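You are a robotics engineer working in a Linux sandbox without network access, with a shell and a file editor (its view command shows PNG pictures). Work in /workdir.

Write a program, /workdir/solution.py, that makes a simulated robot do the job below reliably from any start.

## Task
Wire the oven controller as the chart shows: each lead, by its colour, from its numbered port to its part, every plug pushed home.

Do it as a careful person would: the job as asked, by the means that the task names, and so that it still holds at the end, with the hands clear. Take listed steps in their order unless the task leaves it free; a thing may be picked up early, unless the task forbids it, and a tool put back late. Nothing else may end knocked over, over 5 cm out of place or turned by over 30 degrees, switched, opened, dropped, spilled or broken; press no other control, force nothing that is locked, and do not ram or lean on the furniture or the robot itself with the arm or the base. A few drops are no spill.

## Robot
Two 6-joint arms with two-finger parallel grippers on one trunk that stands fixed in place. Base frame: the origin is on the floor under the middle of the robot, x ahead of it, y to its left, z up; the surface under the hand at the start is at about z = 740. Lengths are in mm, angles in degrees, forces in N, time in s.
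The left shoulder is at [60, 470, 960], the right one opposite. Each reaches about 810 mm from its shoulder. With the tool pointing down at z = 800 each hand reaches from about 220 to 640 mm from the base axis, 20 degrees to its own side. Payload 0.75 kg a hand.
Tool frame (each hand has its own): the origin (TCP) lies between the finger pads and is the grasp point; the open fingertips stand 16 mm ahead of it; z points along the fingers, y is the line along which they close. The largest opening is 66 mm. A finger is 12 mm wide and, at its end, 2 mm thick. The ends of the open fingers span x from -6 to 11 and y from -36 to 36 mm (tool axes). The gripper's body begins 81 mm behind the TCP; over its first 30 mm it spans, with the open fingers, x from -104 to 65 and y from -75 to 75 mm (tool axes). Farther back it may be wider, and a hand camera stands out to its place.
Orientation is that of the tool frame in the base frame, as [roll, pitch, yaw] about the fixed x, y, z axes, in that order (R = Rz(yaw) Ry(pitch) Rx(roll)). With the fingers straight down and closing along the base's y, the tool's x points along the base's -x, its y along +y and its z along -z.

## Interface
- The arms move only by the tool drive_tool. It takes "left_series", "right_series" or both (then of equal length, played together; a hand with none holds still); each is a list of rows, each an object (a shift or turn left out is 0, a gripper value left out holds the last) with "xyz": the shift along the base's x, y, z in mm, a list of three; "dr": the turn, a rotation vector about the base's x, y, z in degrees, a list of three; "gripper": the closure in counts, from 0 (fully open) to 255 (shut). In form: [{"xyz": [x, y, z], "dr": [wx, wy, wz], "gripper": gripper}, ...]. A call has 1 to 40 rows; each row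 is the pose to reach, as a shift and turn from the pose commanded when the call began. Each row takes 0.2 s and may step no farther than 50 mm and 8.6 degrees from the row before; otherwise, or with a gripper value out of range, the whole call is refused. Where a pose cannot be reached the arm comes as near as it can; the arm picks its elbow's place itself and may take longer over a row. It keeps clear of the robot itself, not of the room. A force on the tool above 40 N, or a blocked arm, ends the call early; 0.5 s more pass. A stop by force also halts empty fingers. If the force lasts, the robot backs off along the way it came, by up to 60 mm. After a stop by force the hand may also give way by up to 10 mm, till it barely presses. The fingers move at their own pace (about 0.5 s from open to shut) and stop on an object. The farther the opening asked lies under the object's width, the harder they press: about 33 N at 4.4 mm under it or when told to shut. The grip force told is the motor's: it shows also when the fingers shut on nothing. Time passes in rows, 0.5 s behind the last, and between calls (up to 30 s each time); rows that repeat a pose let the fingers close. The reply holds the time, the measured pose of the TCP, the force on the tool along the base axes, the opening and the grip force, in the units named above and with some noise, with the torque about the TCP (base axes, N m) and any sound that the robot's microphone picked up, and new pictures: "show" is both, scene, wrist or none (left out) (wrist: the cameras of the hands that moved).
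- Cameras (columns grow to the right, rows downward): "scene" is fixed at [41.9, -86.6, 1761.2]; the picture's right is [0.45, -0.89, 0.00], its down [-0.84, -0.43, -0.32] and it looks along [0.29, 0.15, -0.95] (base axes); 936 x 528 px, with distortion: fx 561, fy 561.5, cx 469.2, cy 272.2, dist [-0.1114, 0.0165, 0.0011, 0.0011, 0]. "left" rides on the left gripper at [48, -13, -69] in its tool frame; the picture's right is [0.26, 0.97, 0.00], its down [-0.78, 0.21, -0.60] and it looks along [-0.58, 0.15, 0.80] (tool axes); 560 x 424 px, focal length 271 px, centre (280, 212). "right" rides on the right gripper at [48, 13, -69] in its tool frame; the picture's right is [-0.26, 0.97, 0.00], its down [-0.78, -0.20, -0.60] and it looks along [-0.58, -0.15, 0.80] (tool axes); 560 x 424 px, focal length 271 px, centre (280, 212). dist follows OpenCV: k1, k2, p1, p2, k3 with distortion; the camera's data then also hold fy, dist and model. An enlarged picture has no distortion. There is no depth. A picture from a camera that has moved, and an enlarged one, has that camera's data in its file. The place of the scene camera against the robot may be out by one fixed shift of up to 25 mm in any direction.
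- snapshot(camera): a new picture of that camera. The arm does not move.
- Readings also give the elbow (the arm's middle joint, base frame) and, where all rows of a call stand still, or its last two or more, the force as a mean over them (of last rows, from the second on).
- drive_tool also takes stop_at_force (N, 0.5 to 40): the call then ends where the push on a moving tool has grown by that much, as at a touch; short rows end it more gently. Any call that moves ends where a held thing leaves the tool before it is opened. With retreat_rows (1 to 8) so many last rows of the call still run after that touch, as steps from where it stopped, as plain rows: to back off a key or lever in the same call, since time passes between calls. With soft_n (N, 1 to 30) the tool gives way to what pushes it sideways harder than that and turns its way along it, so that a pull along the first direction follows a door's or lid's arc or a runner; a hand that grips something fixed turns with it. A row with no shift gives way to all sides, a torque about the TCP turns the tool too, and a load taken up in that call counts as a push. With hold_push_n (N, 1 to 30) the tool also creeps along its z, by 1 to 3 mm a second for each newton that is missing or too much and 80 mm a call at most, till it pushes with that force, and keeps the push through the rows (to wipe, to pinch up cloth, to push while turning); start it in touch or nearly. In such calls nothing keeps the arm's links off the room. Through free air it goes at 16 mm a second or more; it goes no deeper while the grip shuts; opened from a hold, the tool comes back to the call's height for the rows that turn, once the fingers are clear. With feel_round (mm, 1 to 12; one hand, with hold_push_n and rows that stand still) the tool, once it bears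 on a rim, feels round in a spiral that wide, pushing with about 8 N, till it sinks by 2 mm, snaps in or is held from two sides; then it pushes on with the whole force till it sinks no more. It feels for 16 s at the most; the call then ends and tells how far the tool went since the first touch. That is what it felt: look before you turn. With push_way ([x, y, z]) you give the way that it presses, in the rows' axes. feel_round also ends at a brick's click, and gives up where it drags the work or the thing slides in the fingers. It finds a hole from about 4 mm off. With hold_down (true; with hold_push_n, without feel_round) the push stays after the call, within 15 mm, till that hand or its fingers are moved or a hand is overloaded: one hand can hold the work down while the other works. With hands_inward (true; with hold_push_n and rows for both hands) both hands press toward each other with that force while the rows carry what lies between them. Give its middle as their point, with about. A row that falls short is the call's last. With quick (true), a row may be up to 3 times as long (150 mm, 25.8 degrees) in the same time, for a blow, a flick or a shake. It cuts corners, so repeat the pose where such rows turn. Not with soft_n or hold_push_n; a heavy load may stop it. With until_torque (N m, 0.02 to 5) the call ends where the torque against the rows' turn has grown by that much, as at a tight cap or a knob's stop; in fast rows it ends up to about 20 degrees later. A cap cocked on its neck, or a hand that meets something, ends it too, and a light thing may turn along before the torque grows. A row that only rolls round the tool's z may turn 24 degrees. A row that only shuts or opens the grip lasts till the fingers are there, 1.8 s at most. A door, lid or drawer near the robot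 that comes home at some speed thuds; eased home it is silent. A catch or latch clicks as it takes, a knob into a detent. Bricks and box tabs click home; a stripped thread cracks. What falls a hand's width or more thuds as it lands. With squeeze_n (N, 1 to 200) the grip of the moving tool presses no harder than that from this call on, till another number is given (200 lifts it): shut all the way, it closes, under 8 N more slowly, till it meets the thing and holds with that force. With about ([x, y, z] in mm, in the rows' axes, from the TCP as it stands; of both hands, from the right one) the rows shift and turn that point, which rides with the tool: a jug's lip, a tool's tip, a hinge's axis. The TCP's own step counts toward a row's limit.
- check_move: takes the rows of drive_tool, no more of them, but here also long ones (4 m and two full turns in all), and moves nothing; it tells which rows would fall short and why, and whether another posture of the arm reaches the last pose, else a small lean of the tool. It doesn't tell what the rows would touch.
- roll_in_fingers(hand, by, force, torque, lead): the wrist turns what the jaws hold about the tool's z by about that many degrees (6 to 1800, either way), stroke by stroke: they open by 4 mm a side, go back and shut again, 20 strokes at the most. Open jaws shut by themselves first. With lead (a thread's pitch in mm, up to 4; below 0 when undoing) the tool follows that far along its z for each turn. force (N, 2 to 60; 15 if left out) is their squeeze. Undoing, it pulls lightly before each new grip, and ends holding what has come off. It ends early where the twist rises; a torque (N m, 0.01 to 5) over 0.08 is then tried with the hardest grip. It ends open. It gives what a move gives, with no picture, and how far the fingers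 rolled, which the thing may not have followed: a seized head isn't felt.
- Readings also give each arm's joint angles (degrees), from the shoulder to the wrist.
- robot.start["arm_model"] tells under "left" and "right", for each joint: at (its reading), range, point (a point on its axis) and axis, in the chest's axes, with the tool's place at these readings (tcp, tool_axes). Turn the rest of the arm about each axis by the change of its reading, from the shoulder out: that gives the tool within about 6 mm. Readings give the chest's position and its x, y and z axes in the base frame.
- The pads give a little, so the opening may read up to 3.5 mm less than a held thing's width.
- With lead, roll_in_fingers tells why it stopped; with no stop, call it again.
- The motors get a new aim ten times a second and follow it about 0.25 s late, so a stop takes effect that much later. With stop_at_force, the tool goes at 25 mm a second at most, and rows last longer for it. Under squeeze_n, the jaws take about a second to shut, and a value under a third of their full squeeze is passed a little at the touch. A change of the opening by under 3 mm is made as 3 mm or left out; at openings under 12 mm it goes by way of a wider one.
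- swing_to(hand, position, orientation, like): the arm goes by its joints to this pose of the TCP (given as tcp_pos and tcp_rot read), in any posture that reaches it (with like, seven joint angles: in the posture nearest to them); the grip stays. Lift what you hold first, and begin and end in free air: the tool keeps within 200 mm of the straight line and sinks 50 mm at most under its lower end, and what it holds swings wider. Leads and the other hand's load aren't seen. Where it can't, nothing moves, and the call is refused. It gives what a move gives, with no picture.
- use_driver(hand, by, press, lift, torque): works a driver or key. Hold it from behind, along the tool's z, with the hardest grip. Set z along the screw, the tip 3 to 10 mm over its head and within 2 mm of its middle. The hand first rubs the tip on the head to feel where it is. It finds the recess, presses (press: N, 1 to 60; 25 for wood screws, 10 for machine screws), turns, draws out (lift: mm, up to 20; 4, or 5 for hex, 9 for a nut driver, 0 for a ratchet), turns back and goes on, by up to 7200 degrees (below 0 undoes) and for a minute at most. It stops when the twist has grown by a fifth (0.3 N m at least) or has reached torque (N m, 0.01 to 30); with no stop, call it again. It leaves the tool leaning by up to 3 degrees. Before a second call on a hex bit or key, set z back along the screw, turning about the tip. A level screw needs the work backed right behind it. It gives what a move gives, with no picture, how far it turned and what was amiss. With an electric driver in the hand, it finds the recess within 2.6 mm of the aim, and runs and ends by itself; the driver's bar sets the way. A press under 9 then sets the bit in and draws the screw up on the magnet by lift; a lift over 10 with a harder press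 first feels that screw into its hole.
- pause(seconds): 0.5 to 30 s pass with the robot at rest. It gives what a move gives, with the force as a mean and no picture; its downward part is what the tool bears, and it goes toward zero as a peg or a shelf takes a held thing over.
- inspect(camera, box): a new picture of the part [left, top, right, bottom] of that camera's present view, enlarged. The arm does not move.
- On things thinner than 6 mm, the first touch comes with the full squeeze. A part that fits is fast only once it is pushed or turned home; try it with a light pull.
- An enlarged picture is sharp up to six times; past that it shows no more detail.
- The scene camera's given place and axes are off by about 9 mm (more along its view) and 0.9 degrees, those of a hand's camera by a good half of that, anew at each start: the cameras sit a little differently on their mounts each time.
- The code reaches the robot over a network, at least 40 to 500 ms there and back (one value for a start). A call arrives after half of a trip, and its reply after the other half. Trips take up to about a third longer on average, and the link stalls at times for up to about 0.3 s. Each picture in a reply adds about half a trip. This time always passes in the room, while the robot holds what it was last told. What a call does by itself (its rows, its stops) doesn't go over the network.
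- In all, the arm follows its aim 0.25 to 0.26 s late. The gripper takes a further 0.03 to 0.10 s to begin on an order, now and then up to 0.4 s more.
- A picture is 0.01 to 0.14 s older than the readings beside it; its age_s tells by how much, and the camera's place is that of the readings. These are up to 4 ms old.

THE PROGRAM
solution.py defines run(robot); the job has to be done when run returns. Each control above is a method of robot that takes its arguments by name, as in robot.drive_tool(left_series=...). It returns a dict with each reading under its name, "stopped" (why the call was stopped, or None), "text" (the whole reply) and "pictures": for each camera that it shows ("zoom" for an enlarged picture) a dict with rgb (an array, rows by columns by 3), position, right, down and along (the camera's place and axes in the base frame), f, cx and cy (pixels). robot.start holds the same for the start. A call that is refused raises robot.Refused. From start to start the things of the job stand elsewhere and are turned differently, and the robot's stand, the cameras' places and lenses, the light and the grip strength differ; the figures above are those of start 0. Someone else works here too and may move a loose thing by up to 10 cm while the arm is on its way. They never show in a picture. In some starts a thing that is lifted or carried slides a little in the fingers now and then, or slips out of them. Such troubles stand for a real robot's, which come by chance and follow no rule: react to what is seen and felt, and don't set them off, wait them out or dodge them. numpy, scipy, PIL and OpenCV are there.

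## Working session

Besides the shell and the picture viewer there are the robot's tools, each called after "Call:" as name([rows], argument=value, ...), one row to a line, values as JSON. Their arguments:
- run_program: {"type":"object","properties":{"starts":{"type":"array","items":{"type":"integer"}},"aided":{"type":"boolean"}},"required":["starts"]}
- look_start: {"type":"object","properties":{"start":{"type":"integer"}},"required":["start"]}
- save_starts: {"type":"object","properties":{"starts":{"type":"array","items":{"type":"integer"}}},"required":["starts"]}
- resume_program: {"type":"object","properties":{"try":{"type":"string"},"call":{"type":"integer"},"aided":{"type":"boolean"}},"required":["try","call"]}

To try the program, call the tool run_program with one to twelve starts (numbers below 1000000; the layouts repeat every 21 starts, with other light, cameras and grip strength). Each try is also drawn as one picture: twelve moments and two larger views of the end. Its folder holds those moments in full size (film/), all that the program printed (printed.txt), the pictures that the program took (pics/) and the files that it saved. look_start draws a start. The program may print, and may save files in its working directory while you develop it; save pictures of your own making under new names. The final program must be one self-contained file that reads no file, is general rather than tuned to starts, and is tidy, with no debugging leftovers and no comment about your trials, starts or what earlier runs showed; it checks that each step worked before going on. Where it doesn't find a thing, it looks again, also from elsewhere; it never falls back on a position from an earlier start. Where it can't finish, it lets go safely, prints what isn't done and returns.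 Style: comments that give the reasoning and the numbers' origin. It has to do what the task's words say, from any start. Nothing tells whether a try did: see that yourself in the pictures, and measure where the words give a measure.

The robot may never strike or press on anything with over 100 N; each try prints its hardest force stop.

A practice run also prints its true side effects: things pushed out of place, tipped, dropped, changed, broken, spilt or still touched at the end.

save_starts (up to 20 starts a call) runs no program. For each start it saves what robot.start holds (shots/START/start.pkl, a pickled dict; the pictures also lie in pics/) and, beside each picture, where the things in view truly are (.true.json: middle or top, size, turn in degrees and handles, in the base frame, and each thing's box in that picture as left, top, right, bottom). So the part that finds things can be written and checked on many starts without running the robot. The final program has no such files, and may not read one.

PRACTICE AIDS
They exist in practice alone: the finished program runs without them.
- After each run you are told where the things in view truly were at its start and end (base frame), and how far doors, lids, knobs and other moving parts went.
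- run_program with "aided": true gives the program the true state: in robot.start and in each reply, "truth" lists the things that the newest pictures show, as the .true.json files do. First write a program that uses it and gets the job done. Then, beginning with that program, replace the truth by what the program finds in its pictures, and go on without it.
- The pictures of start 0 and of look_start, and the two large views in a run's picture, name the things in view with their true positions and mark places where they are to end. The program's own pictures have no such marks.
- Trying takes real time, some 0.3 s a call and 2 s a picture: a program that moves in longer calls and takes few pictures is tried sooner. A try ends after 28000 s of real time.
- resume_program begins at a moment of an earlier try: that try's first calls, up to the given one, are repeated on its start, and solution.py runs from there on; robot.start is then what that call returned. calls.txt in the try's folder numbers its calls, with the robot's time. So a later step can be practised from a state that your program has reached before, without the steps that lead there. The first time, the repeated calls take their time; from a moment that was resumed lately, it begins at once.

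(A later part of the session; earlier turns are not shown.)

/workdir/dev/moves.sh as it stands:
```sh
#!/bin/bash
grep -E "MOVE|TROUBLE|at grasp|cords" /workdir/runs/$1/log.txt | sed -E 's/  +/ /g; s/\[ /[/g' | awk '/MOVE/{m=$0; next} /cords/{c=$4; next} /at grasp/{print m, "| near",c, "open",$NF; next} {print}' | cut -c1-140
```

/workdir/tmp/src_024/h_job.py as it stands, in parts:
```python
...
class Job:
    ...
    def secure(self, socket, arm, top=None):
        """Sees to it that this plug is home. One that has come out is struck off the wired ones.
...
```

```bash
cd /workdir && sed -n 1270,1470p runs/024_start81/log.txt | grep -E "PUSH|seat|swing|entry|heard" | cut -c1-200; ls runs/024_start81/pics | tail -30; cat dev/pics.py
```

```text
[486 659s] PUSH 0 [11.95  0.39 -0.96] 0 None [-19.3  16.7   2.3]
[487 660s] PUSH 0.87 [15.    0.23 -1.55] 0 None [ 0.5 -2.4  6.7]
[488 661s] PUSH 0.8 [15.64 -0.27 -2.25] 0 None [-6.6  4.2  9.6]
[489 662s] PUSH 3.64 [15.64 -0.19 -2.28] 0 None [-8.1  3.1  7.8]
[490 663s] PUSH 7.24 [15.86 -0.21 -2.36] 0 None [-9.6  0.9  9.6]
[491 664s] PUSH 10.57 [16.07 -0.24 -2.55] 0 None [-17.7   3.9  11.3]
[492 666s] PUSH 13.92 [16.28 -0.19 -2.94] 0 None [-15.3  -1.8  10.8]
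[493 667s] PUSH 17.27 [17.32 -0.29 -3.41] 0 None [-11.   -7.   10.3]
[494 668s] PUSH 19.62 [17.42 -0.19 -3.51] 0 None [-17.5  -4.3   7.5]
[495 669s] PUSH 23.1 [23.99  1.36 -1.53] 0 None [-22.7   0.8   1.4]
[496 670s] PUSH 18.81 [29.98  1.17 -1.48] 0 None [-12.4  -5.4   1.3]
[497 671s] PUSH 15.23 [31.8   0.34 -2.53] 0 None [-14.   -3.   10.1]
[498 672s] PUSH 16.64 [32.21  0.22 -2.55] 0 None [-22.2   3.    8.2]
[499 673s] PUSH 19.76 [32.96  0.24 -2.59] 0 None [-19.1  -2.1   8.5]
[500 674s] PUSH 22.46 [33.51  0.38 -2.64] 0 None [-21.7  -3.4   8.3]
[501 676s] PUSH 25.4 [33.11  0.11 -2.25] 0 None [-7.3  5.4  2.5]
[505 682s] seat port 4 2.09
[508 688s] swing (0, 0.42) 19.08
[513 693s] PUSH 0.0 [24.78 -0.45 -3.44] 0 None [ 4.8 -6.2  2.3]
[514 694s] PUSH 3.86 [25.2  -0.5  -3.82] 0 None [ 2.2 -7.9  1.8]
[515 695s] PUSH 8.16 [25.57 -0.55 -3.96] 0 None [-6.6 -2.9  1.2]
[516 696s] PUSH 12.52 [25.77 -0.45 -4.06] 0 None [-14.6   1.2   1.3]
[517 698s] PUSH 17.08 [26.05 -0.59 -4.47] 0 None [-10.   -8.7   1. ]
[518 699s] PUSH 21.53 [26.6  -0.31 -4.43] 0 None [-28.6   6.3   0.8]
[519 700s] PUSH 25.68 [27.   -0.34 -4.42] 0 None [-30.6   5.1   0.9]
[520 701s] PUSH 30.0 [27.52 -0.46 -4.63] 0 None [-21.5  -8.9   2.6]
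[521 702s] PUSH 34.17 [26.72 -1.53 -5.63] 0 None [-3.6  2.   1.5]
[525 708s] seat port 4 1.81
[528 713s] swing (0, 0.42) 19.07
[533 719s] PUSH 0.0 [26.25 -1.52 -5.23] 0 None [-0.3 -3.1  5.4]
[534 720s] PUSH 7.08 [26.69 -1.84 -5.62] 0 None [-7.9 -4.2  7.7]
[535 721s] PUSH 14.95 [26.72 -1.75 -5.7 ] 0 None [-18.9   0.1   5.6]
[536 722s] PUSH 23.31 [27.09 -1.87 -5.72] 0 None [-31.    3.7   6.2]
[537 723s] PUSH 31.27 [27.52 -2.   -5.79] 0 None [-34.    1.    5.6]
[538 724s] PUSH 39.16 [26.49 -2.23 -6.47] 0 None [-4.3  4.4  0.5]
[542 730s] seat port 4 1.72
[545 736s] swing (0, 0.42) 19.08
[550 741s] PUSH 0.0 [26.06 -2.34 -5.04] 0 None [-0.9 -2.4  6.6]
[551 742s] PUSH 8.69 [26.72 -2.76 -5.53] 0 None [-13.9  -1.4   8.9]
[552 743s] PUSH 19.9 [27.04 -2.6  -5.8 ] 0 None [-29.2   3.1  11.7]
[553 744s] PUSH 31.52 [26.47 -2.77 -5.99] 0 None [-5.1  5.8 -0.2]
[557 750s] seat port 4 1.76
865_right.json
865_right.png
867_right.json
867_right.png
869_right.json
869_right.png
908_right.json
908_right.png
910_right.json
910_right.png
912_right.json
912_right.png
914_right.json
914_right.png
927_right.json
927_right.png
930_left.json
930_left.png
932_left.json
932_left.png
943_left.json
943_left.png
945_left.json
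945_left.png
947_left.json
947_left.png
978_zoom.json
978_zoom.png
980_left.json
980_left.png
# pics.py run cols scale call... : montage of tape pictures (nearest picture at or after the call), hand pictures turned upright
import sys,pickle,cv2,numpy as np; sys.path.insert(0,'.'); from lib0 import stream
T=stream(sys.argv[1]+'/tape.pkl'); cols,sc=int(sys.argv[2]),float(sys.argv[3]); ims=[]
for n in map(int,sys.argv[4:]):
    while not T[n][2]['pictures']: n+=1
    k,p=next(iter(T[n][2]['pictures'].items())); im=cv2.imdecode(p['rgb'],1)[...,::-1]
    if k!='scene': im=im[::-1,::-1]
    im=cv2.resize(np.ascontiguousarray(im),(int(560*sc),int(560*sc*im.shape[0]/im.shape[1])),interpolation=cv2.INTER_CUBIC if sc*560>im.shape[1] else cv2.INTER_AREA)
    cv2.putText(im,f'{n} {k}',(5,15),0,.5,(0,255,255),1); ims.append(im)
H=max(i.shape[0] for i in ims);W=ims[0].shape[1]; M=np.zeros(((len(ims)+cols-1)//cols*H,cols*W,3),np.uint8)
for k,i in enumerate(ims): M[k//cols*H:k//cols*H+i.shape[0],k%cols*W:k%cols*W+W]=i
cv2.imwrite('tmp/m.png',M)
```

View /workdir/runs/024_start81/film.png

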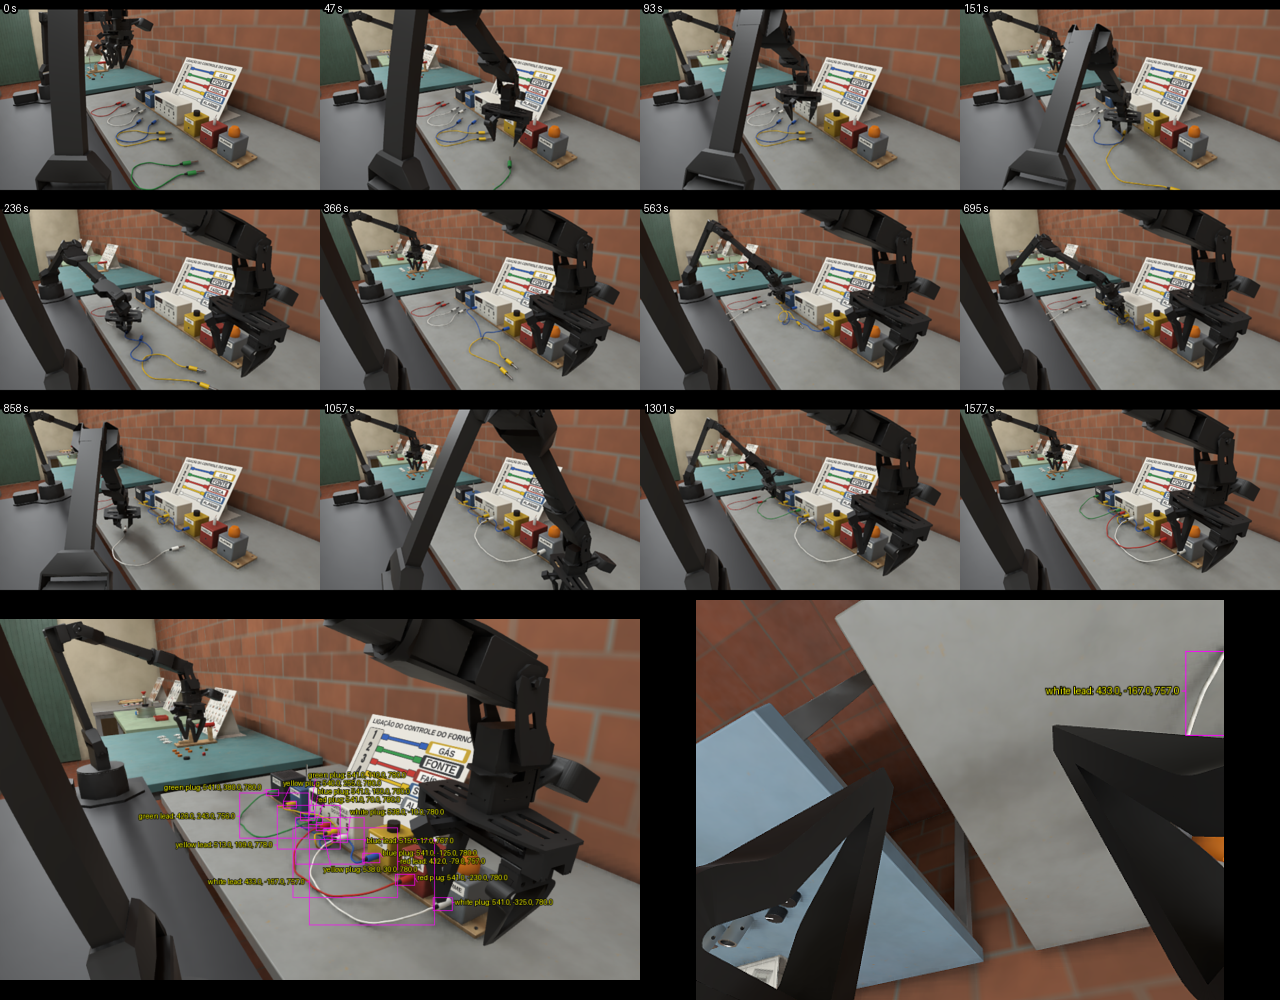

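```bash
cd /workdir && python3 dev/pics.py runs/024_start81 3 0.9 71 104 148 203 267 354 391 430 467
```

```text
(no output)
```

View /workdir/tmp/m.png

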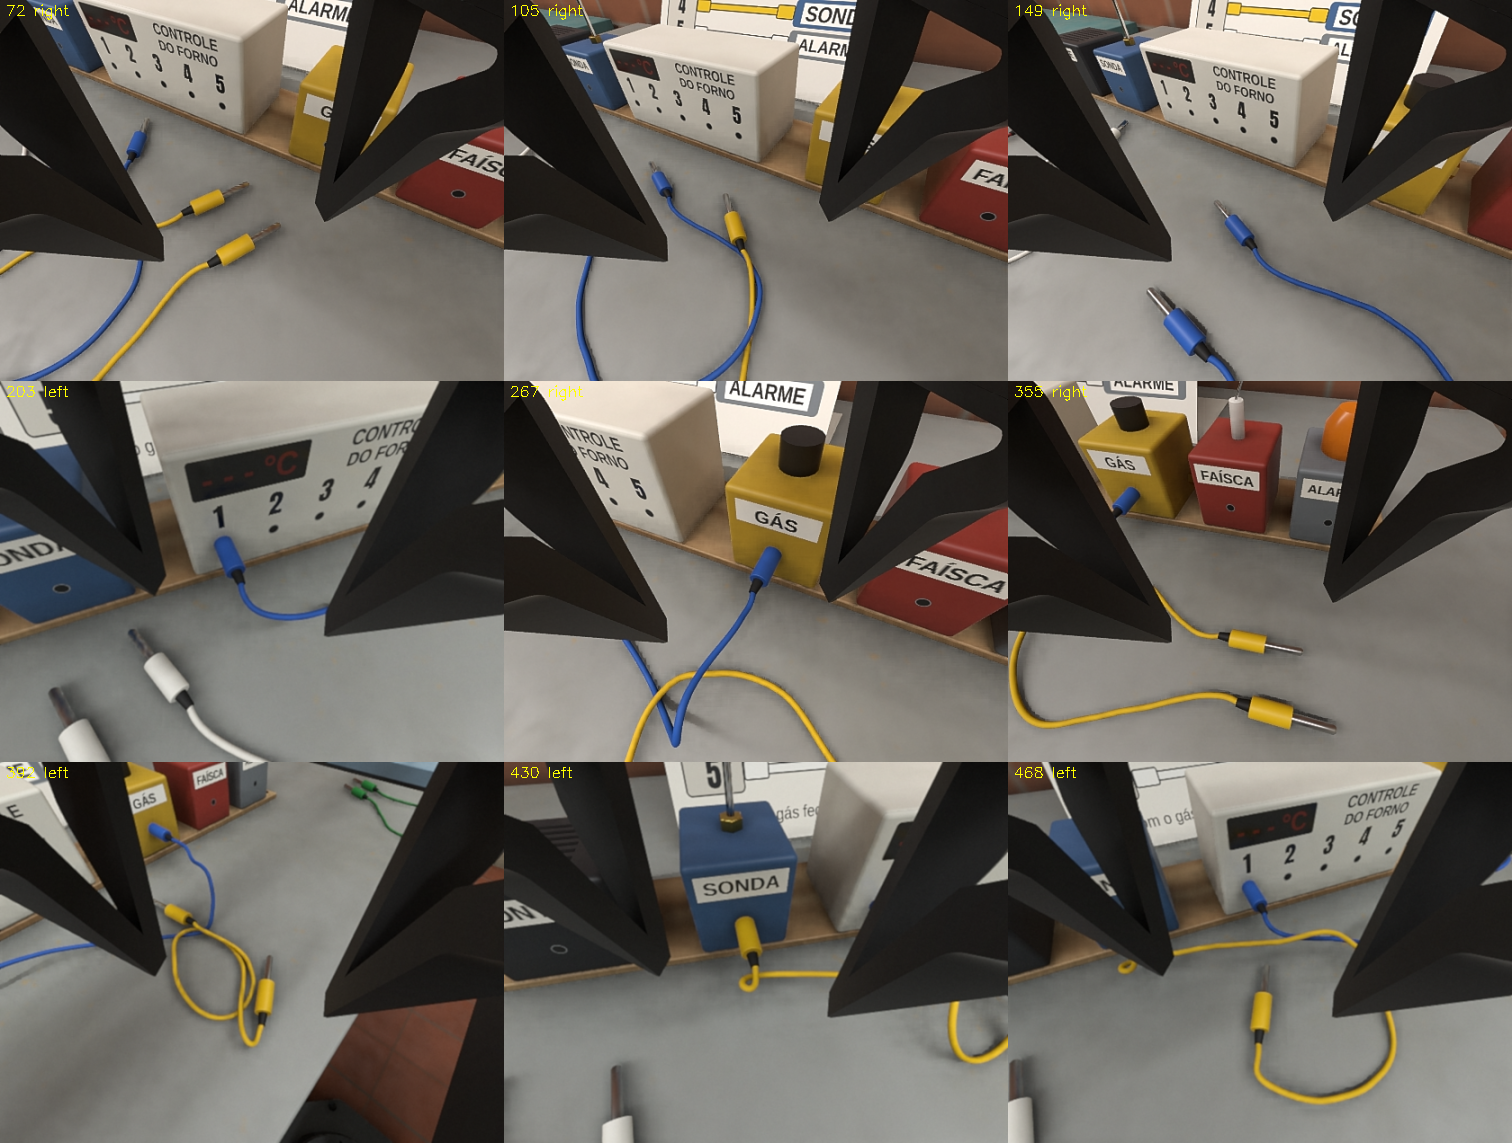

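```bash
cd /workdir && python3 dev/pics.py runs/024_start81 3 1.0 481 505 557 634 661 726 1119 1151 1154
```

```text
(no output)
```

View /workdir/tmp/m.png

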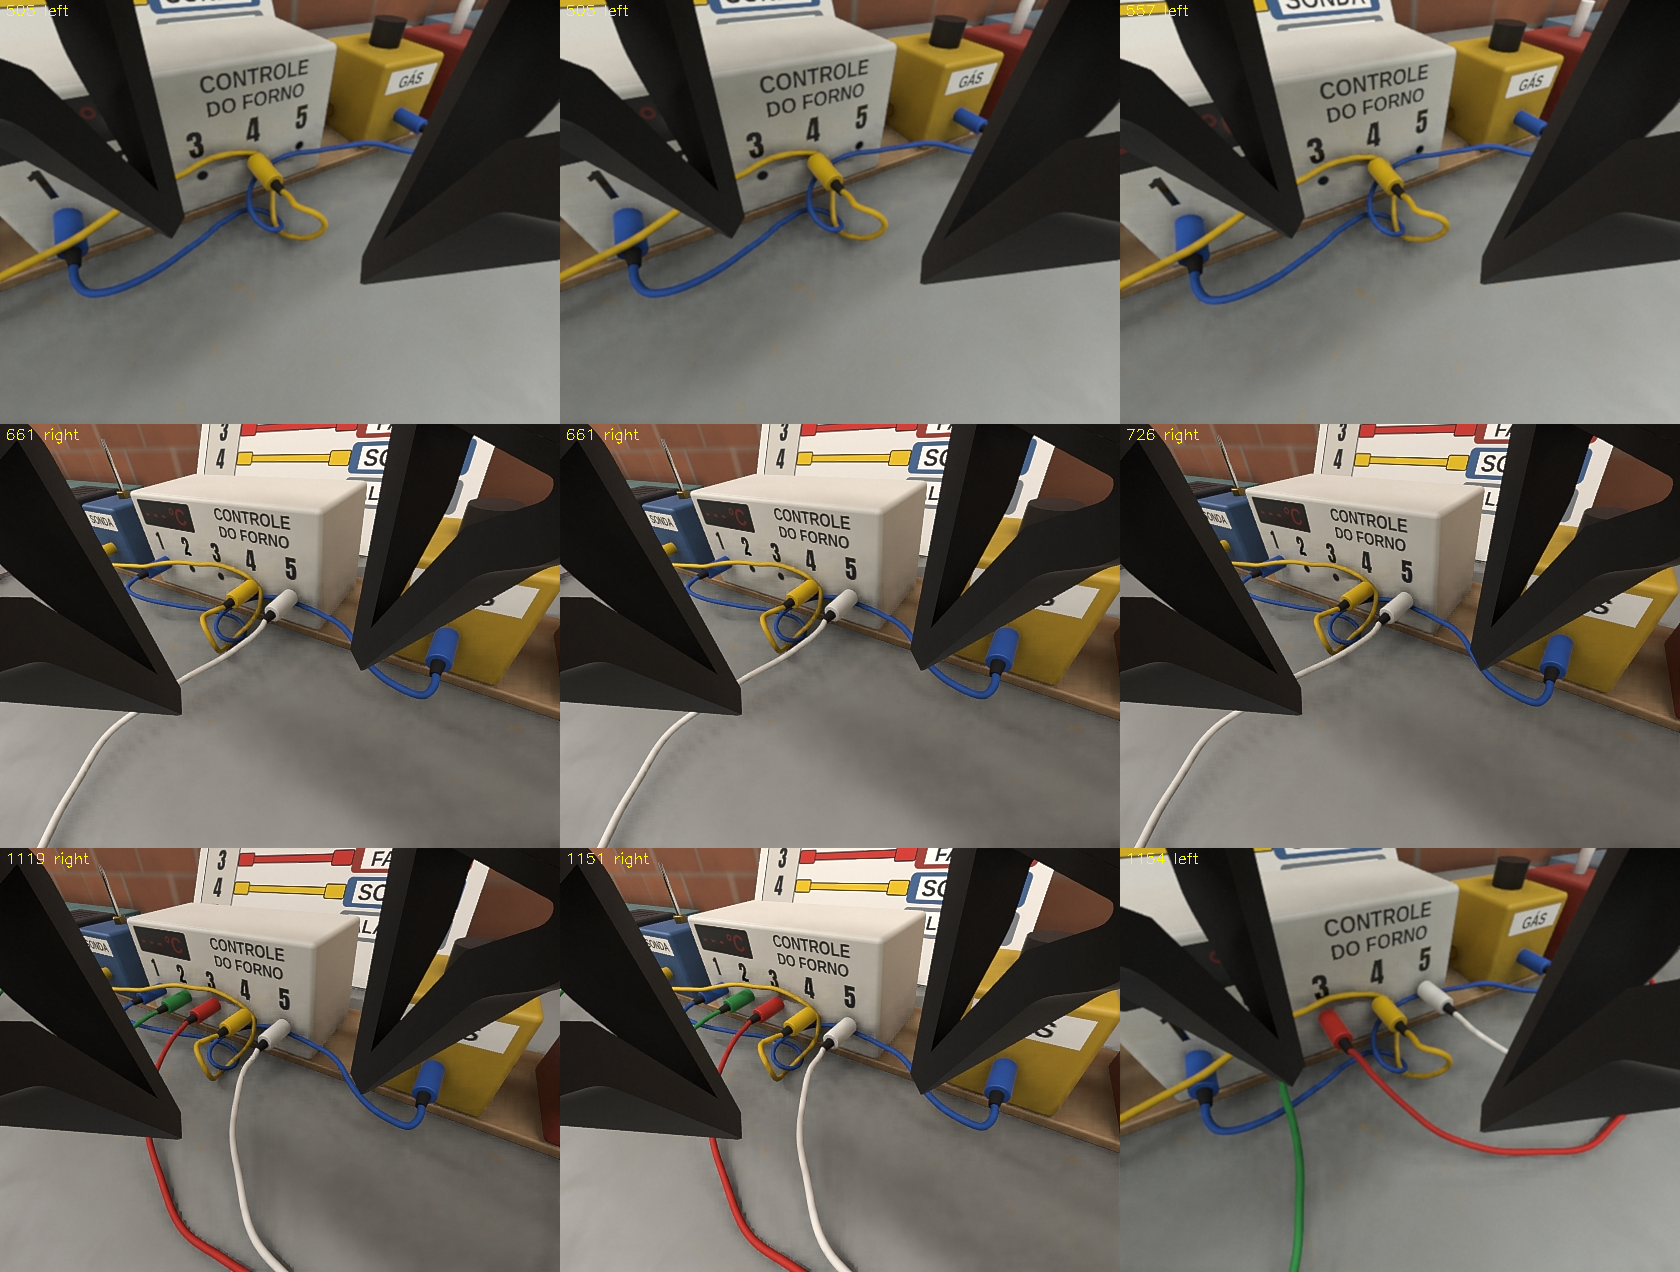

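```bash
cd /workdir
for s in 91 75 86 80; do echo == $s; dev/moves.sh 024_start$s | cut -c1-150 | grep -B3 -A1 TROUBLE; done
```

```text
== 91
[226 372s] MOVE blue [-117.8 28.24 29.79] left (25, 0) port 1 2.63 None | near False open 12.6
[279 458s] MOVE white [-106.24 131.29 57.28] left (20, 0) [-192. -132. -25.] 12.75 None | near False open 12.6
[298 495s] MOVE white [-170.08 156.98 73.87] left (30, 0) [-112. -84. -25.] 8.81 None | near True open 12.4
[353 586s] TROUBLE the white plugs do not lie still
[371 612s] TROUBLE the white plugs do not lie still
[389 638s] TROUBLE the white plugs do not lie still
[407 664s] TROUBLE the white plugs do not lie still
[410 672s] MOVE red [-70.8 246.74 33.87] left (8, 0) [-192. -36. 25.] 14.0 None | near False open 12.4
--
[741 1232s] MOVE green [-131.76 -353.25 -54.53] right (8, 0) [-112. -84. 25.] 13.84 None | near False open 12.4
[760 1270s] MOVE green [-214.9 -38.21 58.81] left (15, -180) [-112. 228. 0.] 11.95 None | near True open 12.4
[808 1347s] MOVE green [-132.96 -126.37 -49.95] left (30, 0) port 2 5.88 None | near True open 0.0
[818 1363s] TROUBLE the fingers closed to 0.0 mm, not on the green barrel
[824 1380s] MOVE green [-111.16 -104.85 -38.95] left (25, 0) port 2 6.2 None | near True open 12.6
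== 75
[536 659s] MOVE green [-217.62 -101.72 15.25] left (0, 0) [-112. 156. 0.] 10.98 None | near True open 12.7
[586 721s] MOVE green [-119.62 163.16 0.92] left (25, 0) FONTE 5.46 None | near True open 12.4
[646 784s] MOVE green [-170.53 47.23 -84.48] left (25, 0) port 2 2.84 None | near True open 12.7
[681 827s] TROUBLE the green plug does not sit well in the fingers
[683 829s] MOVE green [-182.91 77.73 -18.28] left (30, 0) port 2 2.73 None | near True open 12.4
[716 867s] TROUBLE the green plug does not sit well in the fingers
[718 868s] MOVE green [-180.45 103.59 -10.43] left (20, 0) port 2 3.03 None | near True open 12.4
[752 907s] TROUBLE the green plug has shifted too far in the fingers
[754 909s] MOVE green [-165.46 131.8 -46.55] left (15, 0) port 2 4.39 None | near True open 12.7
[791 951s] TROUBLE the green plug has shifted too far in the fingers
[795 955s] MOVE yellow [-78.21 -11.18 -96.47] left (25, 0) SONDA 7.75 None | near True open 12.7
== 86
[246 298s] MOVE white [-119.52 209.84 38.79] left (0, 0) [-212. 36. 25.] 11.57 None | near False open 12.5
[262 325s] MOVE white [-241.52 -60.52 -20.79] right (0, 0) [-212. -156. 0.] 8.91 None | near False open 12.5
[277 346s] MOVE white [-213.51 33.26 30.17] right (30, 0) port 5 6.01 None | near False open 12.5
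[356 426s] TROUBLE the white plug has shifted too far in the fingers
[358 428s] MOVE white [-211.29 34.72 25.36] right (25, 0) port 5 6.38 None | near False open 12.5
--
[800 960s] MOVE green [-218.49 -188.3 -92.17] right (25, 0) [-232. 84. 0.] 14.19 None | near True open 12.2
[847 1021s] MOVE green [-228. -122.33 -84.73] left (30, 0) port 2 8.54 None | near False open 12.5
[889 1068s] MOVE green [-186.38 6.74 28.3 ] left (20, 0) FONTE 2.81 None | near True open 12.5
[935 1121s] TROUBLE the green plug has shifted too far in the fingers
[937 1123s] MOVE green [-214.13 -11.38 3.42] left (25, 0) FONTE 2.66 None | near True open 12.5
== 80
[712 991s] MOVE red [-130.7 62.31 86.71] right (30, 0) [-112. -228. 0.] 9.85 None | near True open 12.6
[754 1049s] MOVE red [-204.33 118.88 72.26] left (30, 0) port 3 6.03 None | near False open 12.2
[795 1107s] MOVE red [-148.24 -227.23 -56.55] right (20, 0) FAISCA 2.57 None | near True open 0.0
[805 1123s] TROUBLE the fingers closed to 0.0 mm, not on the red barrel
[809 1130s] MOVE red [-134.34 -216.49 -74.3 ] right (25, 0) FAISCA 2.66 None | near True open 12.4
[846 1181s] TROUBLE the red plug does not sit well in the fingers
[848 1183s] MOVE red [-143.04 -228.46 -8.17] right (30, 0) FAISCA 2.72 None | near True open 12.4
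```

```bash
cd /workdir && cat src/e_seeing.py
```

```text
# ---------------------------------------------------------------- finding things


def board_score(view, camera):
    """A score for many changes of the camera's pose: how well the board's colours then fit."""
    points, expected = board_patches(camera[:3, 3])
    tones = view.tones()

    def score(changes):
        uv = view.pixels_for(camera, changes, points)
        return (view.shows(uv) * (likeness(sample(tones, uv), expected) - 0.4)).sum(1)
    return score


def find_board(view, seed):
    """The board's place and heading in the base frame, roughly, from the scene camera.
    The search spreads over what the arms can reach of a table at z = 740."""
    guess = pose((520, 0, 740))
    camera = inv(guess) @ view.told
    score = board_score(view, camera)

    def fitness(places):
        rotvec = np.outer(-places[:, 2], Z)
        eyes = np.einsum("nij,nj->ni", turn(rotvec), camera[:3, 3] - places * [1, 1, 0])
        return score(np.c_[rotvec, eyes - camera[:3, 3]]) - places[:, 2] ** 2

    best, _ = search(fitness, np.array([70, 130, 3.0]), [(1, 4000), (0.3, 1000), (0.1, 500), (0.03, 300)], seed)
    return guess[:3, 3] + best * [1, 1, 0], best[2]


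def read_chart(view, camera):
    """{colour: (port, part)} from a picture of the chart, or None if it does not read clearly."""
    def pixels(places, points):
        cards = np.array([pose((170 + x, 20 + y, z), heading, -CARD_LEAN) for x, y, z, heading in places])
        return np.clip(view.pixels(camera, np.einsum("nij,pj->npi", cards[:, :3, :3], points) + cards[:, None, :3, 3]), -9, 9999)

    # The weakest of red, green and blue tells any ink, yellow too, from paper.
    weakest = np.log(cv2.GaussianBlur(view.rgb, (0, 0), 1).min(2) + 12)
    ink = np.float32(np.clip(3 * (np.percentile(weakest, 95) - weakest) - 0.7, 0, 1))
    paper = np.vstack([on_card(range(-50, 121, 20), np.r_[ROW_Z - 20, 262]), on_card((-202, 202), range(70, 300, 20)),
                       on_card(range(-180, 181, 20), (297,))])
    inked = np.vstack([on_card(ICON_YS + FRAME_YS, np.r_[ROW_Z - 6, ROW_Z + 6]), on_card((DIGIT_Y,), ROW_Z)])

    def contrast(places):
        return sample(ink, pixels(places, inked)).mean(1) - sample(ink, pixels(places, paper)).mean(1)

    place, score = search(contrast, np.array([40, 70, 5, 9.0]), [(1, 10000), (0.3, 2000), (0.1, 1000), (0.03, 400)])

    def tone_at(ys, zs):
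        uv = pixels([place], on_card(ys, zs))[0]
        return np.median(tone(sample(view.rgb, uv)[view.shows(uv)]), axis=0) if view.shows(uv).sum() >= 4 else np.zeros(3)

    # Against the paper, a frame is as dark as its box would be against grey 170.
    frames = {part: tone(BOXES[part][5]) - tone([170] * 3) for part in PARTS}
    hues, chart = {**HUES, "white": (0, 0)}, {}
    for row, z in enumerate(ROW_Z):
        white = tone_at(range(-20, 81, 20), (z + 20,))
        lead, rim = (tone_at(ys, (z - 5, z, z + 5)) - white for ys in (ICON_YS, FRAME_YS))
        colour = min(hues, key=lambda name: np.linalg.norm(lead[1:] - hues[name]))
        chart[colour] = f"port {row + 1}", min(frames, key=lambda name: np.linalg.norm(rim - frames[name]))
        log('row', lead, rim, chart[colour], np.linalg.norm(lead[1:] - hues[colour]), np.linalg.norm(rim - frames[chart[colour][1]]))
    log('chart', place, score)
    every_socket_once = sorted(sum(chart.values(), ())) == sorted(SOCKETS)
    return chart if every_socket_once and score > 0.55 else None


def find_mount(view, nominal, opening, seed):
    """Where a hand camera really sits, from the fingers' edges, and the part of them that was found."""
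    model = finger_outline(opening)
    brightness = np.log(view.rgb.mean(2) + 20)

    def contrast(changes):
        outside, inside = (sample(brightness, view.pixels_for(nominal, changes, points))
                           for points in (model[0] + model[2], model[0] - model[2]))
        return np.clip(outside - inside, -0.5, 0.5).sum(1)

    spread = np.repeat([0.4, 5.0], 3)  # a good half of the scene camera's error
    rough, _ = search(contrast, spread * [1, 1, 1, 1.6, 1.6, 1.6], [(1, 15000), (0.4, 3000), (0.15, 1000)], seed)
    fit = Fit([view], lambda eye: model, lambda x: nudge(nominal, x), np.diag(spread ** 2), (5, 4, 3, 2, 2), rough)
    log('mount', fit.x, fit.found, fit.share)
    return nudge(nominal, fit.x), fit.share


def fit_plug(view, camera, colour, guess, spread, reaches):
    """A plug's pose near guess and its Fit. spread is for x, y, z, heading and pitch."""
    def place(x):
        return guess @ pose(x[:3], x[3], x[4])
    fit = Fit([view], lambda eye: plug_outline(eye, colour), lambda x: inv(place(x)) @ camera,
              np.diag(np.square(spread)), reaches)
    return place(fit.x), fit


def find_lying(view, camera, plug):
    """The pose of this plug on the table, from close by, or None. A clean match finds 80 % of
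    its outline. One that cords prop up has been misplaced from afar, so other starts are tried."""
    fits = []
    for x, y, z, heading, pitch in np.random.default_rng(0).normal(size=(40, 5)) * [3, 3, 4, 6, 9]:
        start = plug.pose @ pose((x, y, abs(z)), heading, pitch) if fits else plug.pose
        fits.append(fit_plug(view, camera, plug.colour, start, (4, 4, 1.5, 5, 3), (10, 7, 5, 3, 2, 2)))
        if fits[-1][1].share > 0.8:
            break
    place, fit = max(fits, key=lambda pair: pair[1].found)
    log('hover', np.r_[(inv(plug.pose) @ place)[:3, 3], wrapped(heading_of(place) - heading_of(plug.pose)), pitch_of(place)], fit.found, fit.share)
    return lying(place) if fit.found >= 35 and fit.share > 0.5 else None


def find_barrel(view, camera, colour, guess, spread, shows, least_share):
    """The pose of a plug that is held in line, by the pads or by a socket, or None.
    spread tells how far it may have slid, sunk and pitched from guess, shows(points)
    what is not hidden."""
    def outline(eye, plug):
        model = plug_outline(eye, colour)
        return model[:, shows(carry(plug, model[0]))]

    local, spread = inv(guess) @ camera, np.array(spread, float)
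    points, _, outward, steps = outline(local[:3, 3], guess)
    if len(points) < 22:
        return None
    pixel = np.linalg.norm(local[:3, 3]) / view.f  # mm
    soft = cv2.GaussianBlur(view.rgb, (0, 0), max(0.22 / pixel, 0.6))

    def contrast(slips):
        rotvec = np.outer(slips[:, 2], Y)
        eyes = np.einsum("nij,nj->ni", turn(rotvec), local[:3, 3] - slips[:, [0, 0, 1]] * [1, 0, 1])
        changes = np.c_[rotvec, eyes - local[:3, 3]]
        outside, inside = (sample(soft, view.pixels_for(local, changes, points + way * outward))
                           for way in (0.5, -0.5))
        rise = np.where(steps.any(1), ((outside - inside) * steps).sum(2), np.linalg.norm(outside - inside, axis=2))
        return np.tanh(rise / 20).sum(1) - 0.3 * ((slips / spread) ** 2).sum(1)

    (x, z, pitch), _ = search(contrast, spread, [(1, 3000), (0.25, 800), (0.08, 400)])
    rough = guess @ pose((x, 0, z), pitch=pitch)

    def place(x):
        return rough @ pose(x[:3], x[3], x[4])
    fit = Fit([view], lambda eye: outline(eye, rough), lambda x: inv(place(x)) @ camera,
              np.diag(np.square([1.5, 0.5, spread[1] / 2, 0.8, spread[2] / 2])),
              np.array([2.5, 1.5, 1, 0.8]) * max(view.f / 271, 2))
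    log('barrel', colour, np.array([x, z, pitch]), fit.x, fit.found, fit.share)
    return place(fit.x) if fit.found >= 22 and fit.share > least_share else None


Plug = namedtuple("Plug", "colour pose")


class TopView:
    """The table in front of the board as if seen from straight above, a pixel to
    the mm, at the height of a lying plug's axis. Rows run along x, columns along y."""

    CORNER, SHAPE = np.array([-330.0, -680.0]), (330, 1290)
    GRID = np.dstack([*(np.indices(SHAPE) + CORNER[:, None, None]), np.full(SHAPE, BARREL_RADIUS)])

    def __init__(self, view, camera, located=False):
        self.view, self.camera = view, camera
        self.located = located  # whether the board showed well enough to confirm the camera's pose
        uv = np.clip(view.pixels(camera, self.GRID), -9, 9999)
        sight = self.GRID - camera[:3, 3]
        # Beyond 1.6 mm a pixel, or seen flatter than 30 degrees, a barrel is too vague.
        self.seen = view.shows(uv) & (np.linalg.norm(sight, axis=2) < min(1.6 * view.f, 2 * camera[2, 3]))
        tones = sample(view.tones(), uv) * self.seen[..., None]
        filled = np.where(self.seen, tones[..., 0], np.median(tones[..., 0][self.seen]) if self.seen.any() else 0)
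        surround = cv2.medianBlur(np.uint8(np.clip(filled * 80 + 160, 0, 255)), 61) / 80 - 2
        self.colours = {c: shares * self.seen for c, shares in colour_maps(tones, surround).items()}
        self.dark = np.float32(np.clip(2.5 * (surround - filled) - 0.5, 0, 1))

    @classmethod
    def at(cls, image, places, points):
        """A map's values at points (x, y) of a thing, for each of its places (x, y, heading)."""
        points, places = np.asarray(points, float), np.atleast_2d(places)
        turned = np.exp(1j * np.radians(places[:, 2:])) * (points[:, 0] + 1j * points[:, 1])
        rows, columns = places[:, :1] + turned.real, places[:, 1:2] + turned.imag
        return sample(image, np.stack([columns - cls.CORNER[1], rows - cls.CORNER[0]], -1))

    def shows(self, plug):
        corners = [(x, y) for x in (SLEEVE_END, 22) for y in (-BARREL_RADIUS, BARREL_RADIUS)]
        return self.at(np.float32(self.seen), flat(plug), corners).min() > 0.5

    def covers(self, places, reach):
        """Which of these places on the table show with all that is within reach of them."""
        return self.at(np.float32(self.seen), places, [*product((-reach, 0, reach), repeat=2)]).min(1) > 0.5

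    def behind(self, colour, points, plug):
        """How much of this colour, the plug's own barrel apart, shows in the line of
        sight through points at any height; NaN where unseen."""
        eye = self.camera[:3, 3]
        landing = eye + (points - eye) * (eye[2] - BARREL_RADIUS) / (eye[2] - points[..., 2:])
        uv = np.clip(landing[..., 1::-1] - self.CORNER[::-1], -9, 9999)
        inside = ((uv > 0) & (uv < self.SHAPE[::-1])).all(-1) & (sample(np.float32(self.seen), uv) > 0.99)
        own = (colour == plug.colour) & (np.abs(carry(inv(plug.pose), landing)) < (21, 12, 9)).all(-1)
        return np.where(inside, sample(self.colours[colour], uv) * ~own, np.nan)

    def plug_score(self, colour, places):
        """Colour on the barrel, none beside it or on the pin, a dark sleeve, then the cord."""
        def mean(image, xs, ys):
            return self.at(image, places, [(x, y) for x in xs for y in ys]).mean(1)
        shares = self.colours[colour]
        return (mean(shares, (-11, -6, 0, 6, 11), (-4.5, 0, 4.5)) - mean(shares, (-10, 0, 10), (-11, 11))
                - 0.5 * mean(shares, (20, 24, 28), (-3, 3)) + 0.2 * mean(shares, (-29, -32), (-1, 1))
                + 0.5 * mean(self.dark * (1 - shares), (-22, -20, -18), (-1, 1)))

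    def plugs(self):
        """The plugs that lie in view, the clearest first."""
        found = []
        for colour, shares in self.colours.items():
            # A barrel fills a square of 9 mm, a cord of 4 mm does not.
            solid = np.uint8(cv2.blur(shares, (9, 9)) > 0.7)
            count, _, sizes, middles = cv2.connectedComponentsWithStats(solid)
            for k in sorted(range(1, count), key=lambda k: -sizes[k, cv2.CC_STAT_AREA])[:6]:
                start = np.r_[middles[k, ::-1] + self.CORNER, 0]
                best, score = search(lambda x: self.plug_score(colour, start + x), np.array([5, 5, 120.0]),
                                     [(1, 1500), (0.15, 300), (0.04, 150)])
                x, y, heading = start + best
                guess = pose((x, y, BARREL_RADIUS), heading)
                if score < 0.9 or not self.shows(guess) or any(apart(guess, other.pose) < 12 for _, other in found):
                    continue
                plug, fit = fit_plug(self.view, self.camera, colour, guess, (2, 2, 0.7, 6, 2), (4, 3, 2, 2))
                log('  blob', colour, np.array([x, y, wrapped(heading)]), score, fit.x, fit.found, fit.share)
                # What seems to lie partly inside the board is plugged in, or is a piece of the board.
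                inside = carry(plug, [PIN_TIP * X, (SLEEVE_END - 15) * X])[:, 0].max() > 6
                if fit.found >= 35 and fit.share > 0.5 and not inside:
                    found.append((score + fit.share, Plug(colour, lying(plug))))
        return [plug for _, plug in sorted(found, key=lambda pair: -pair[0])]


class Cords:
    """The cords round a lying plug. A cord is where every view shows its
    colour in the line of sight, which finds hanging ones as well as lying ones."""

    GRID = np.stack(np.meshgrid(np.arange(-24, 47, 2), np.arange(-20, 21, 2), np.arange(-4, 39, 3),
                                indexing="ij"), -1)

    def __init__(self, plug, tops):
        points = carry(plug.pose, self.GRID)
        agreed = [np.fmin.reduce([top.behind(colour, points, plug) for top in tops]) for colour in COLOURS]
        agreed = np.nan_to_num(agreed)
        filled = agreed.max(0)
        self.foreign = np.delete(agreed, COLOURS.index(plug.colour), 0).max((0, 3))
        self.x, self.y = self.GRID[..., 0, 0], self.GRID[..., 0, 1]
        self.any_height = filled.max(2)
        self.low = (filled * (self.GRID[..., 2] < 11)).max(2)  # on the table or on the barrel

    def near(self):
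        """Whether another lead's cord comes where the fingers or the pin could catch it."""
        return (self.foreign[(np.abs(self.y) <= 14) & (self.x > -14)] > 0.5).sum() >= 4

    def way_in(self, random):
        """Where along the barrel, and how far aside, the shut fingertips come down
        clear of cords. A little behind the middle leaves room to slide under the push."""
        def cost(along, aside):
            lengthwise = np.exp(-((self.x - along) / 8) ** 4)
            tips, swept = lengthwise * np.exp(-((self.y - aside) / 5) ** 2), lengthwise * (np.abs(self.y) < 15)
            return (np.average(self.any_height, weights=tips) + 2 * np.average(self.low, weights=swept)
                    + ((along + 2) / 30) ** 2 + (aside / 40) ** 2 + 0.01 * random.random())
        return min(((along, aside) for along in range(-8, 5, 2) for aside in range(-8, 9, 2)), key=lambda at: cost(*at))
```

```bash
cd /workdir && awk -F'[][ ]' '$2>=330 && $2<=356' runs/024_start91/log.txt | grep -vE "send|miss" | cut -c1-190 | head -60; python3 dev/pics.py runs/024_start91 3 0.8 298 334 336 338 340 342
```

```text
[334 554s] picture left 271
[334 554s] locate left [-0.01 -0.01  0.05  0.21  0.08 -0.03] 356 0.96 True 1
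[334 554s]   blob white [-106.87  -89.84  -15.8 ] 1.68 [-2.85  0.97 -0.14 -5.02 -8.98] 87 0.88
[334 554s]   blob white [-198.55  -85.42 -154.77] 0.98 [-0.34 -1.91 -0.28 -0.32 -1.14] 22 0.21
[334 554s] plugs w[-109.  -88.  -21.] r[-62. 251.  31.] r[-89. 295.  32.] w[-191. -132.  -42.] y[-119. -463.  -13.] y[-212. -444.  -28.] g[-112. -564.  -31.] g[-116. -612.  -34.]
[334 554s] order ('white', 'red', 'yellow', 'green') {} [('white', 1)]
[334 554s] MOVE white [-190.65 -132.27  -41.52] right (20, 0) ALARME 5.6 None
[337 563s] picture right 271
[337 563s] locate right [ 0.02 -0.01  0.1   0.1   0.81 -0.44] 260 0.9 True 1
[337 563s]   blob white [-181.41 -136.63  -38.17] 1.68 [-1.47 -0.59  0.49  3.59  0.15] 95 0.92
[337 563s]   blob white [-105.24  -77.6   -29.54] 1.65 [-0.46 -3.17 -0.31 -3.54 -5.62] 81 0.79
[337 563s] plugs w[-183. -136.  -35.] w[-107.  -80.  -33.] r[-62. 251.  31.] r[-89. 295.  32.] y[-119. -463.  -13.] y[-212. -444.  -28.] g[-112. -564.  -31.] g[-116. -612.  -34.]
[337 563s] MOVE white [-107.2   -80.13  -33.08] right (25, 0) port 5 6.2 None
[339 566s] picture right 271
[339 566s] locate right [-0.02 -0.   -0.03  0.06 -0.12  0.41] 318 0.88 True 1
[339 566s]   blob blue [-24.13 120.75 177.78] 1.14 [ 2.65 -0.29 -0.18 10.95 -1.76] 17 0.19
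[339 566s]   blob white [-110.49  -81.48  -26.76] 1.7 [ 0.21 -0.7   0.67 -2.26 -2.23] 80 0.78
[339 566s] plugs w[-111.  -82.  -29.] w[-183. -136.  -35.] r[-62. 251.  31.] r[-89. 295.  32.] y[-119. -463.  -13.] y[-212. -444.  -28.] g[-112. -564.  -31.] g[-116. -612.  -34.]
[339 566s] MOVE white [-182.93 -136.19  -34.59] right (20, 0) ALARME 6.01 None
[341 568s] picture right 271
[341 568s] locate right [ 0.03  0.03 -0.04 -0.24  0.12  0.09] 249 0.89 True 1
[341 568s]   blob white [-182.14 -135.84  -37.92] 1.7 [-0.58 -0.37  0.65  2.75  1.81] 91 0.92
[341 568s]   blob white [-103.05  -78.62  -31.32] 1.66 [-2.45 -0.32 -0.34  1.71 -0.75] 56 0.54
[341 568s] plugs w[-183. -136.  -35.] w[-105.  -78.  -30.] r[-62. 251.  31.] r[-89. 295.  32.] y[-119. -463.  -13.] y[-212. -444.  -28.] g[-112. -564.  -31.] g[-116. -612.  -34.]
[341 568s] MOVE white [-105.31  -77.62  -29.61] right (25, 0) port 5 6.19 None
[343 571s] picture right 271
[343 571s] locate right [ 0.02  0.02 -0.02 -0.02 -0.03  0.12] 307 0.86 True 1
[343 571s]   blob blue [-25.96 120.1  178.08] 1.15 [ 0.1  -4.47  0.79 -2.17 -0.68] 22 0.24
[343 571s]   blob white [-110.43  -81.02  -26.11] 1.7 [ 0.38 -1.22  0.7  -2.76 -2.32] 81 0.79
[343 571s] plugs w[-111.  -82.  -29.] w[-183. -136.  -35.] r[-62. 251.  31.] r[-89. 295.  32.] y[-119. -463.  -13.] y[-212. -444.  -28.] g[-112. -564.  -31.] g[-116. -612.  -34.]
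[343 571s] MOVE white [-182.82 -135.77  -35.17] right (20, 0) ALARME 6.0 None
[345 574s] picture right 271
[345 574s] locate right [ 0.05  0.02 -0.03 -0.05  0.15  0.05] 250 0.89 True 1
[345 574s]   blob white [-181.32 -136.8   -38.58] 1.69 [-1.89 -0.21  0.63  3.28  1.02] 91 0.92
[345 574s]   blob white [-103.1   -79.21  -30.74] 1.67 [-3.32 -2.51 -0.35 -3.09 -4.71] 79 0.77
[345 574s] plugs w[-183. -136.  -35.] w[-107.  -80.  -34.] r[-62. 251.  31.] r[-89. 295.  32.] y[-119. -463.  -13.] y[-212. -444.  -28.] g[-112. -564.  -31.] g[-116. -612.  -34.]
[345 574s] MOVE white [-107.24  -79.67  -33.83] right (25, 0) port 5 6.22 None
[347 577s] picture right 271
[347 577s] locate right [0.03 0.   0.03 0.12 0.06 0.11] 326 0.89 True 1
[347 577s]   blob blue [-25.93 119.84 178.4 ] 1.15 [-0.07 -4.64  0.82 -2.72 -0.58] 21 0.23
[347 577s]   blob white [-110.88  -81.48  -27.1 ] 1.7 [ 0.66 -0.57  0.62 -2.2  -2.  ] 80 0.78
[347 577s] plugs w[-111.  -82.  -29.] w[-183. -136.  -35.] r[-62. 251.  31.] r[-89. 295.  32.] y[-119. -463.  -13.] y[-212. -444.  -28.] g[-112. -564.  -31.] g[-116. -612.  -34.]
[347 577s] MOVE white [-182.93 -135.78  -35.3 ] right (20, 0) ALARME 6.01 None
[349 580s] picture right 271
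[349 580s] locate right [ 0.04  0.02  0.01 -0.16  0.01  0.03] 255 0.92 True 1
[349 580s]   blob white [-181.43 -137.15  -39.4 ] 1.68 [-2.05  0.27  0.45  4.68  0.37] 92 0.93
[349 580s]   blob white [-103.92  -77.92  -30.71] 1.66 [-1.29 -1.01 -0.22  0.9  -1.05] 56 0.54
[349 580s] plugs w[-183. -136.  -35.] w[-106.  -78.  -30.] r[-62. 251.  31.] r[-89. 295.  32.] y[-119. -463.  -13.] y[-212. -444.  -28.] g[-112. -564.  -31.] g[-116. -612.  -34.]
[349 580s] MOVE white [-105.55  -78.13  -29.81] right (25, 0) port 5 6.18 None
[351 583s] picture right 271
[351 583s] locate right [-0.05 -0.03 -0.01  0.19 -0.09  0.19] 312 0.87 True 1
[351 583s]   blob blue [-24.49 120.44 175.81] 1.15 [ 1.21 -4.85  0.77 -2.84 -0.6 ] 21 0.23
[351 583s]   blob white [-110.99  -81.68  -27.24] 1.7 [ 0.7  -0.39  0.72 -1.65 -2.  ] 81 0.79
[351 583s] plugs w[-111.  -82.  -29.] w[-183. -136.  -35.] r[-62. 251.  31.] r[-89. 295.  32.] y[-119. -463.  -13.] y[-212. -444.  -28.] g[-112. -564.  -31.] g[-116. -612.  -34.]
[351 583s] MOVE white [-182.84 -135.64  -34.72] right (20, 0) ALARME 6.0 None
[353 586s] picture right 271
[353 586s] locate right [ 0.04  0.02  0.02 -0.16  0.11  0.02] 249 0.89 True 1
[353 586s]   blob white [-181.41 -136.65  -38.58] 1.69 [-1.78 -0.25  0.62  3.49  1.09] 90 0.91
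[353 586s]   blob white [-104.77  -77.68  -29.81] 1.66 [-1.23 -3.05 -0.32 -3.58 -6.25] 76 0.74
[353 586s] plugs w[-183. -136.  -35.] w[-107.  -80.  -33.] r[-62. 251.  31.] r[-89. 295.  32.] y[-119. -463.  -13.] y[-212. -444.  -28.] g[-112. -564.  -31.] g[-116. -612.  -34.]
```

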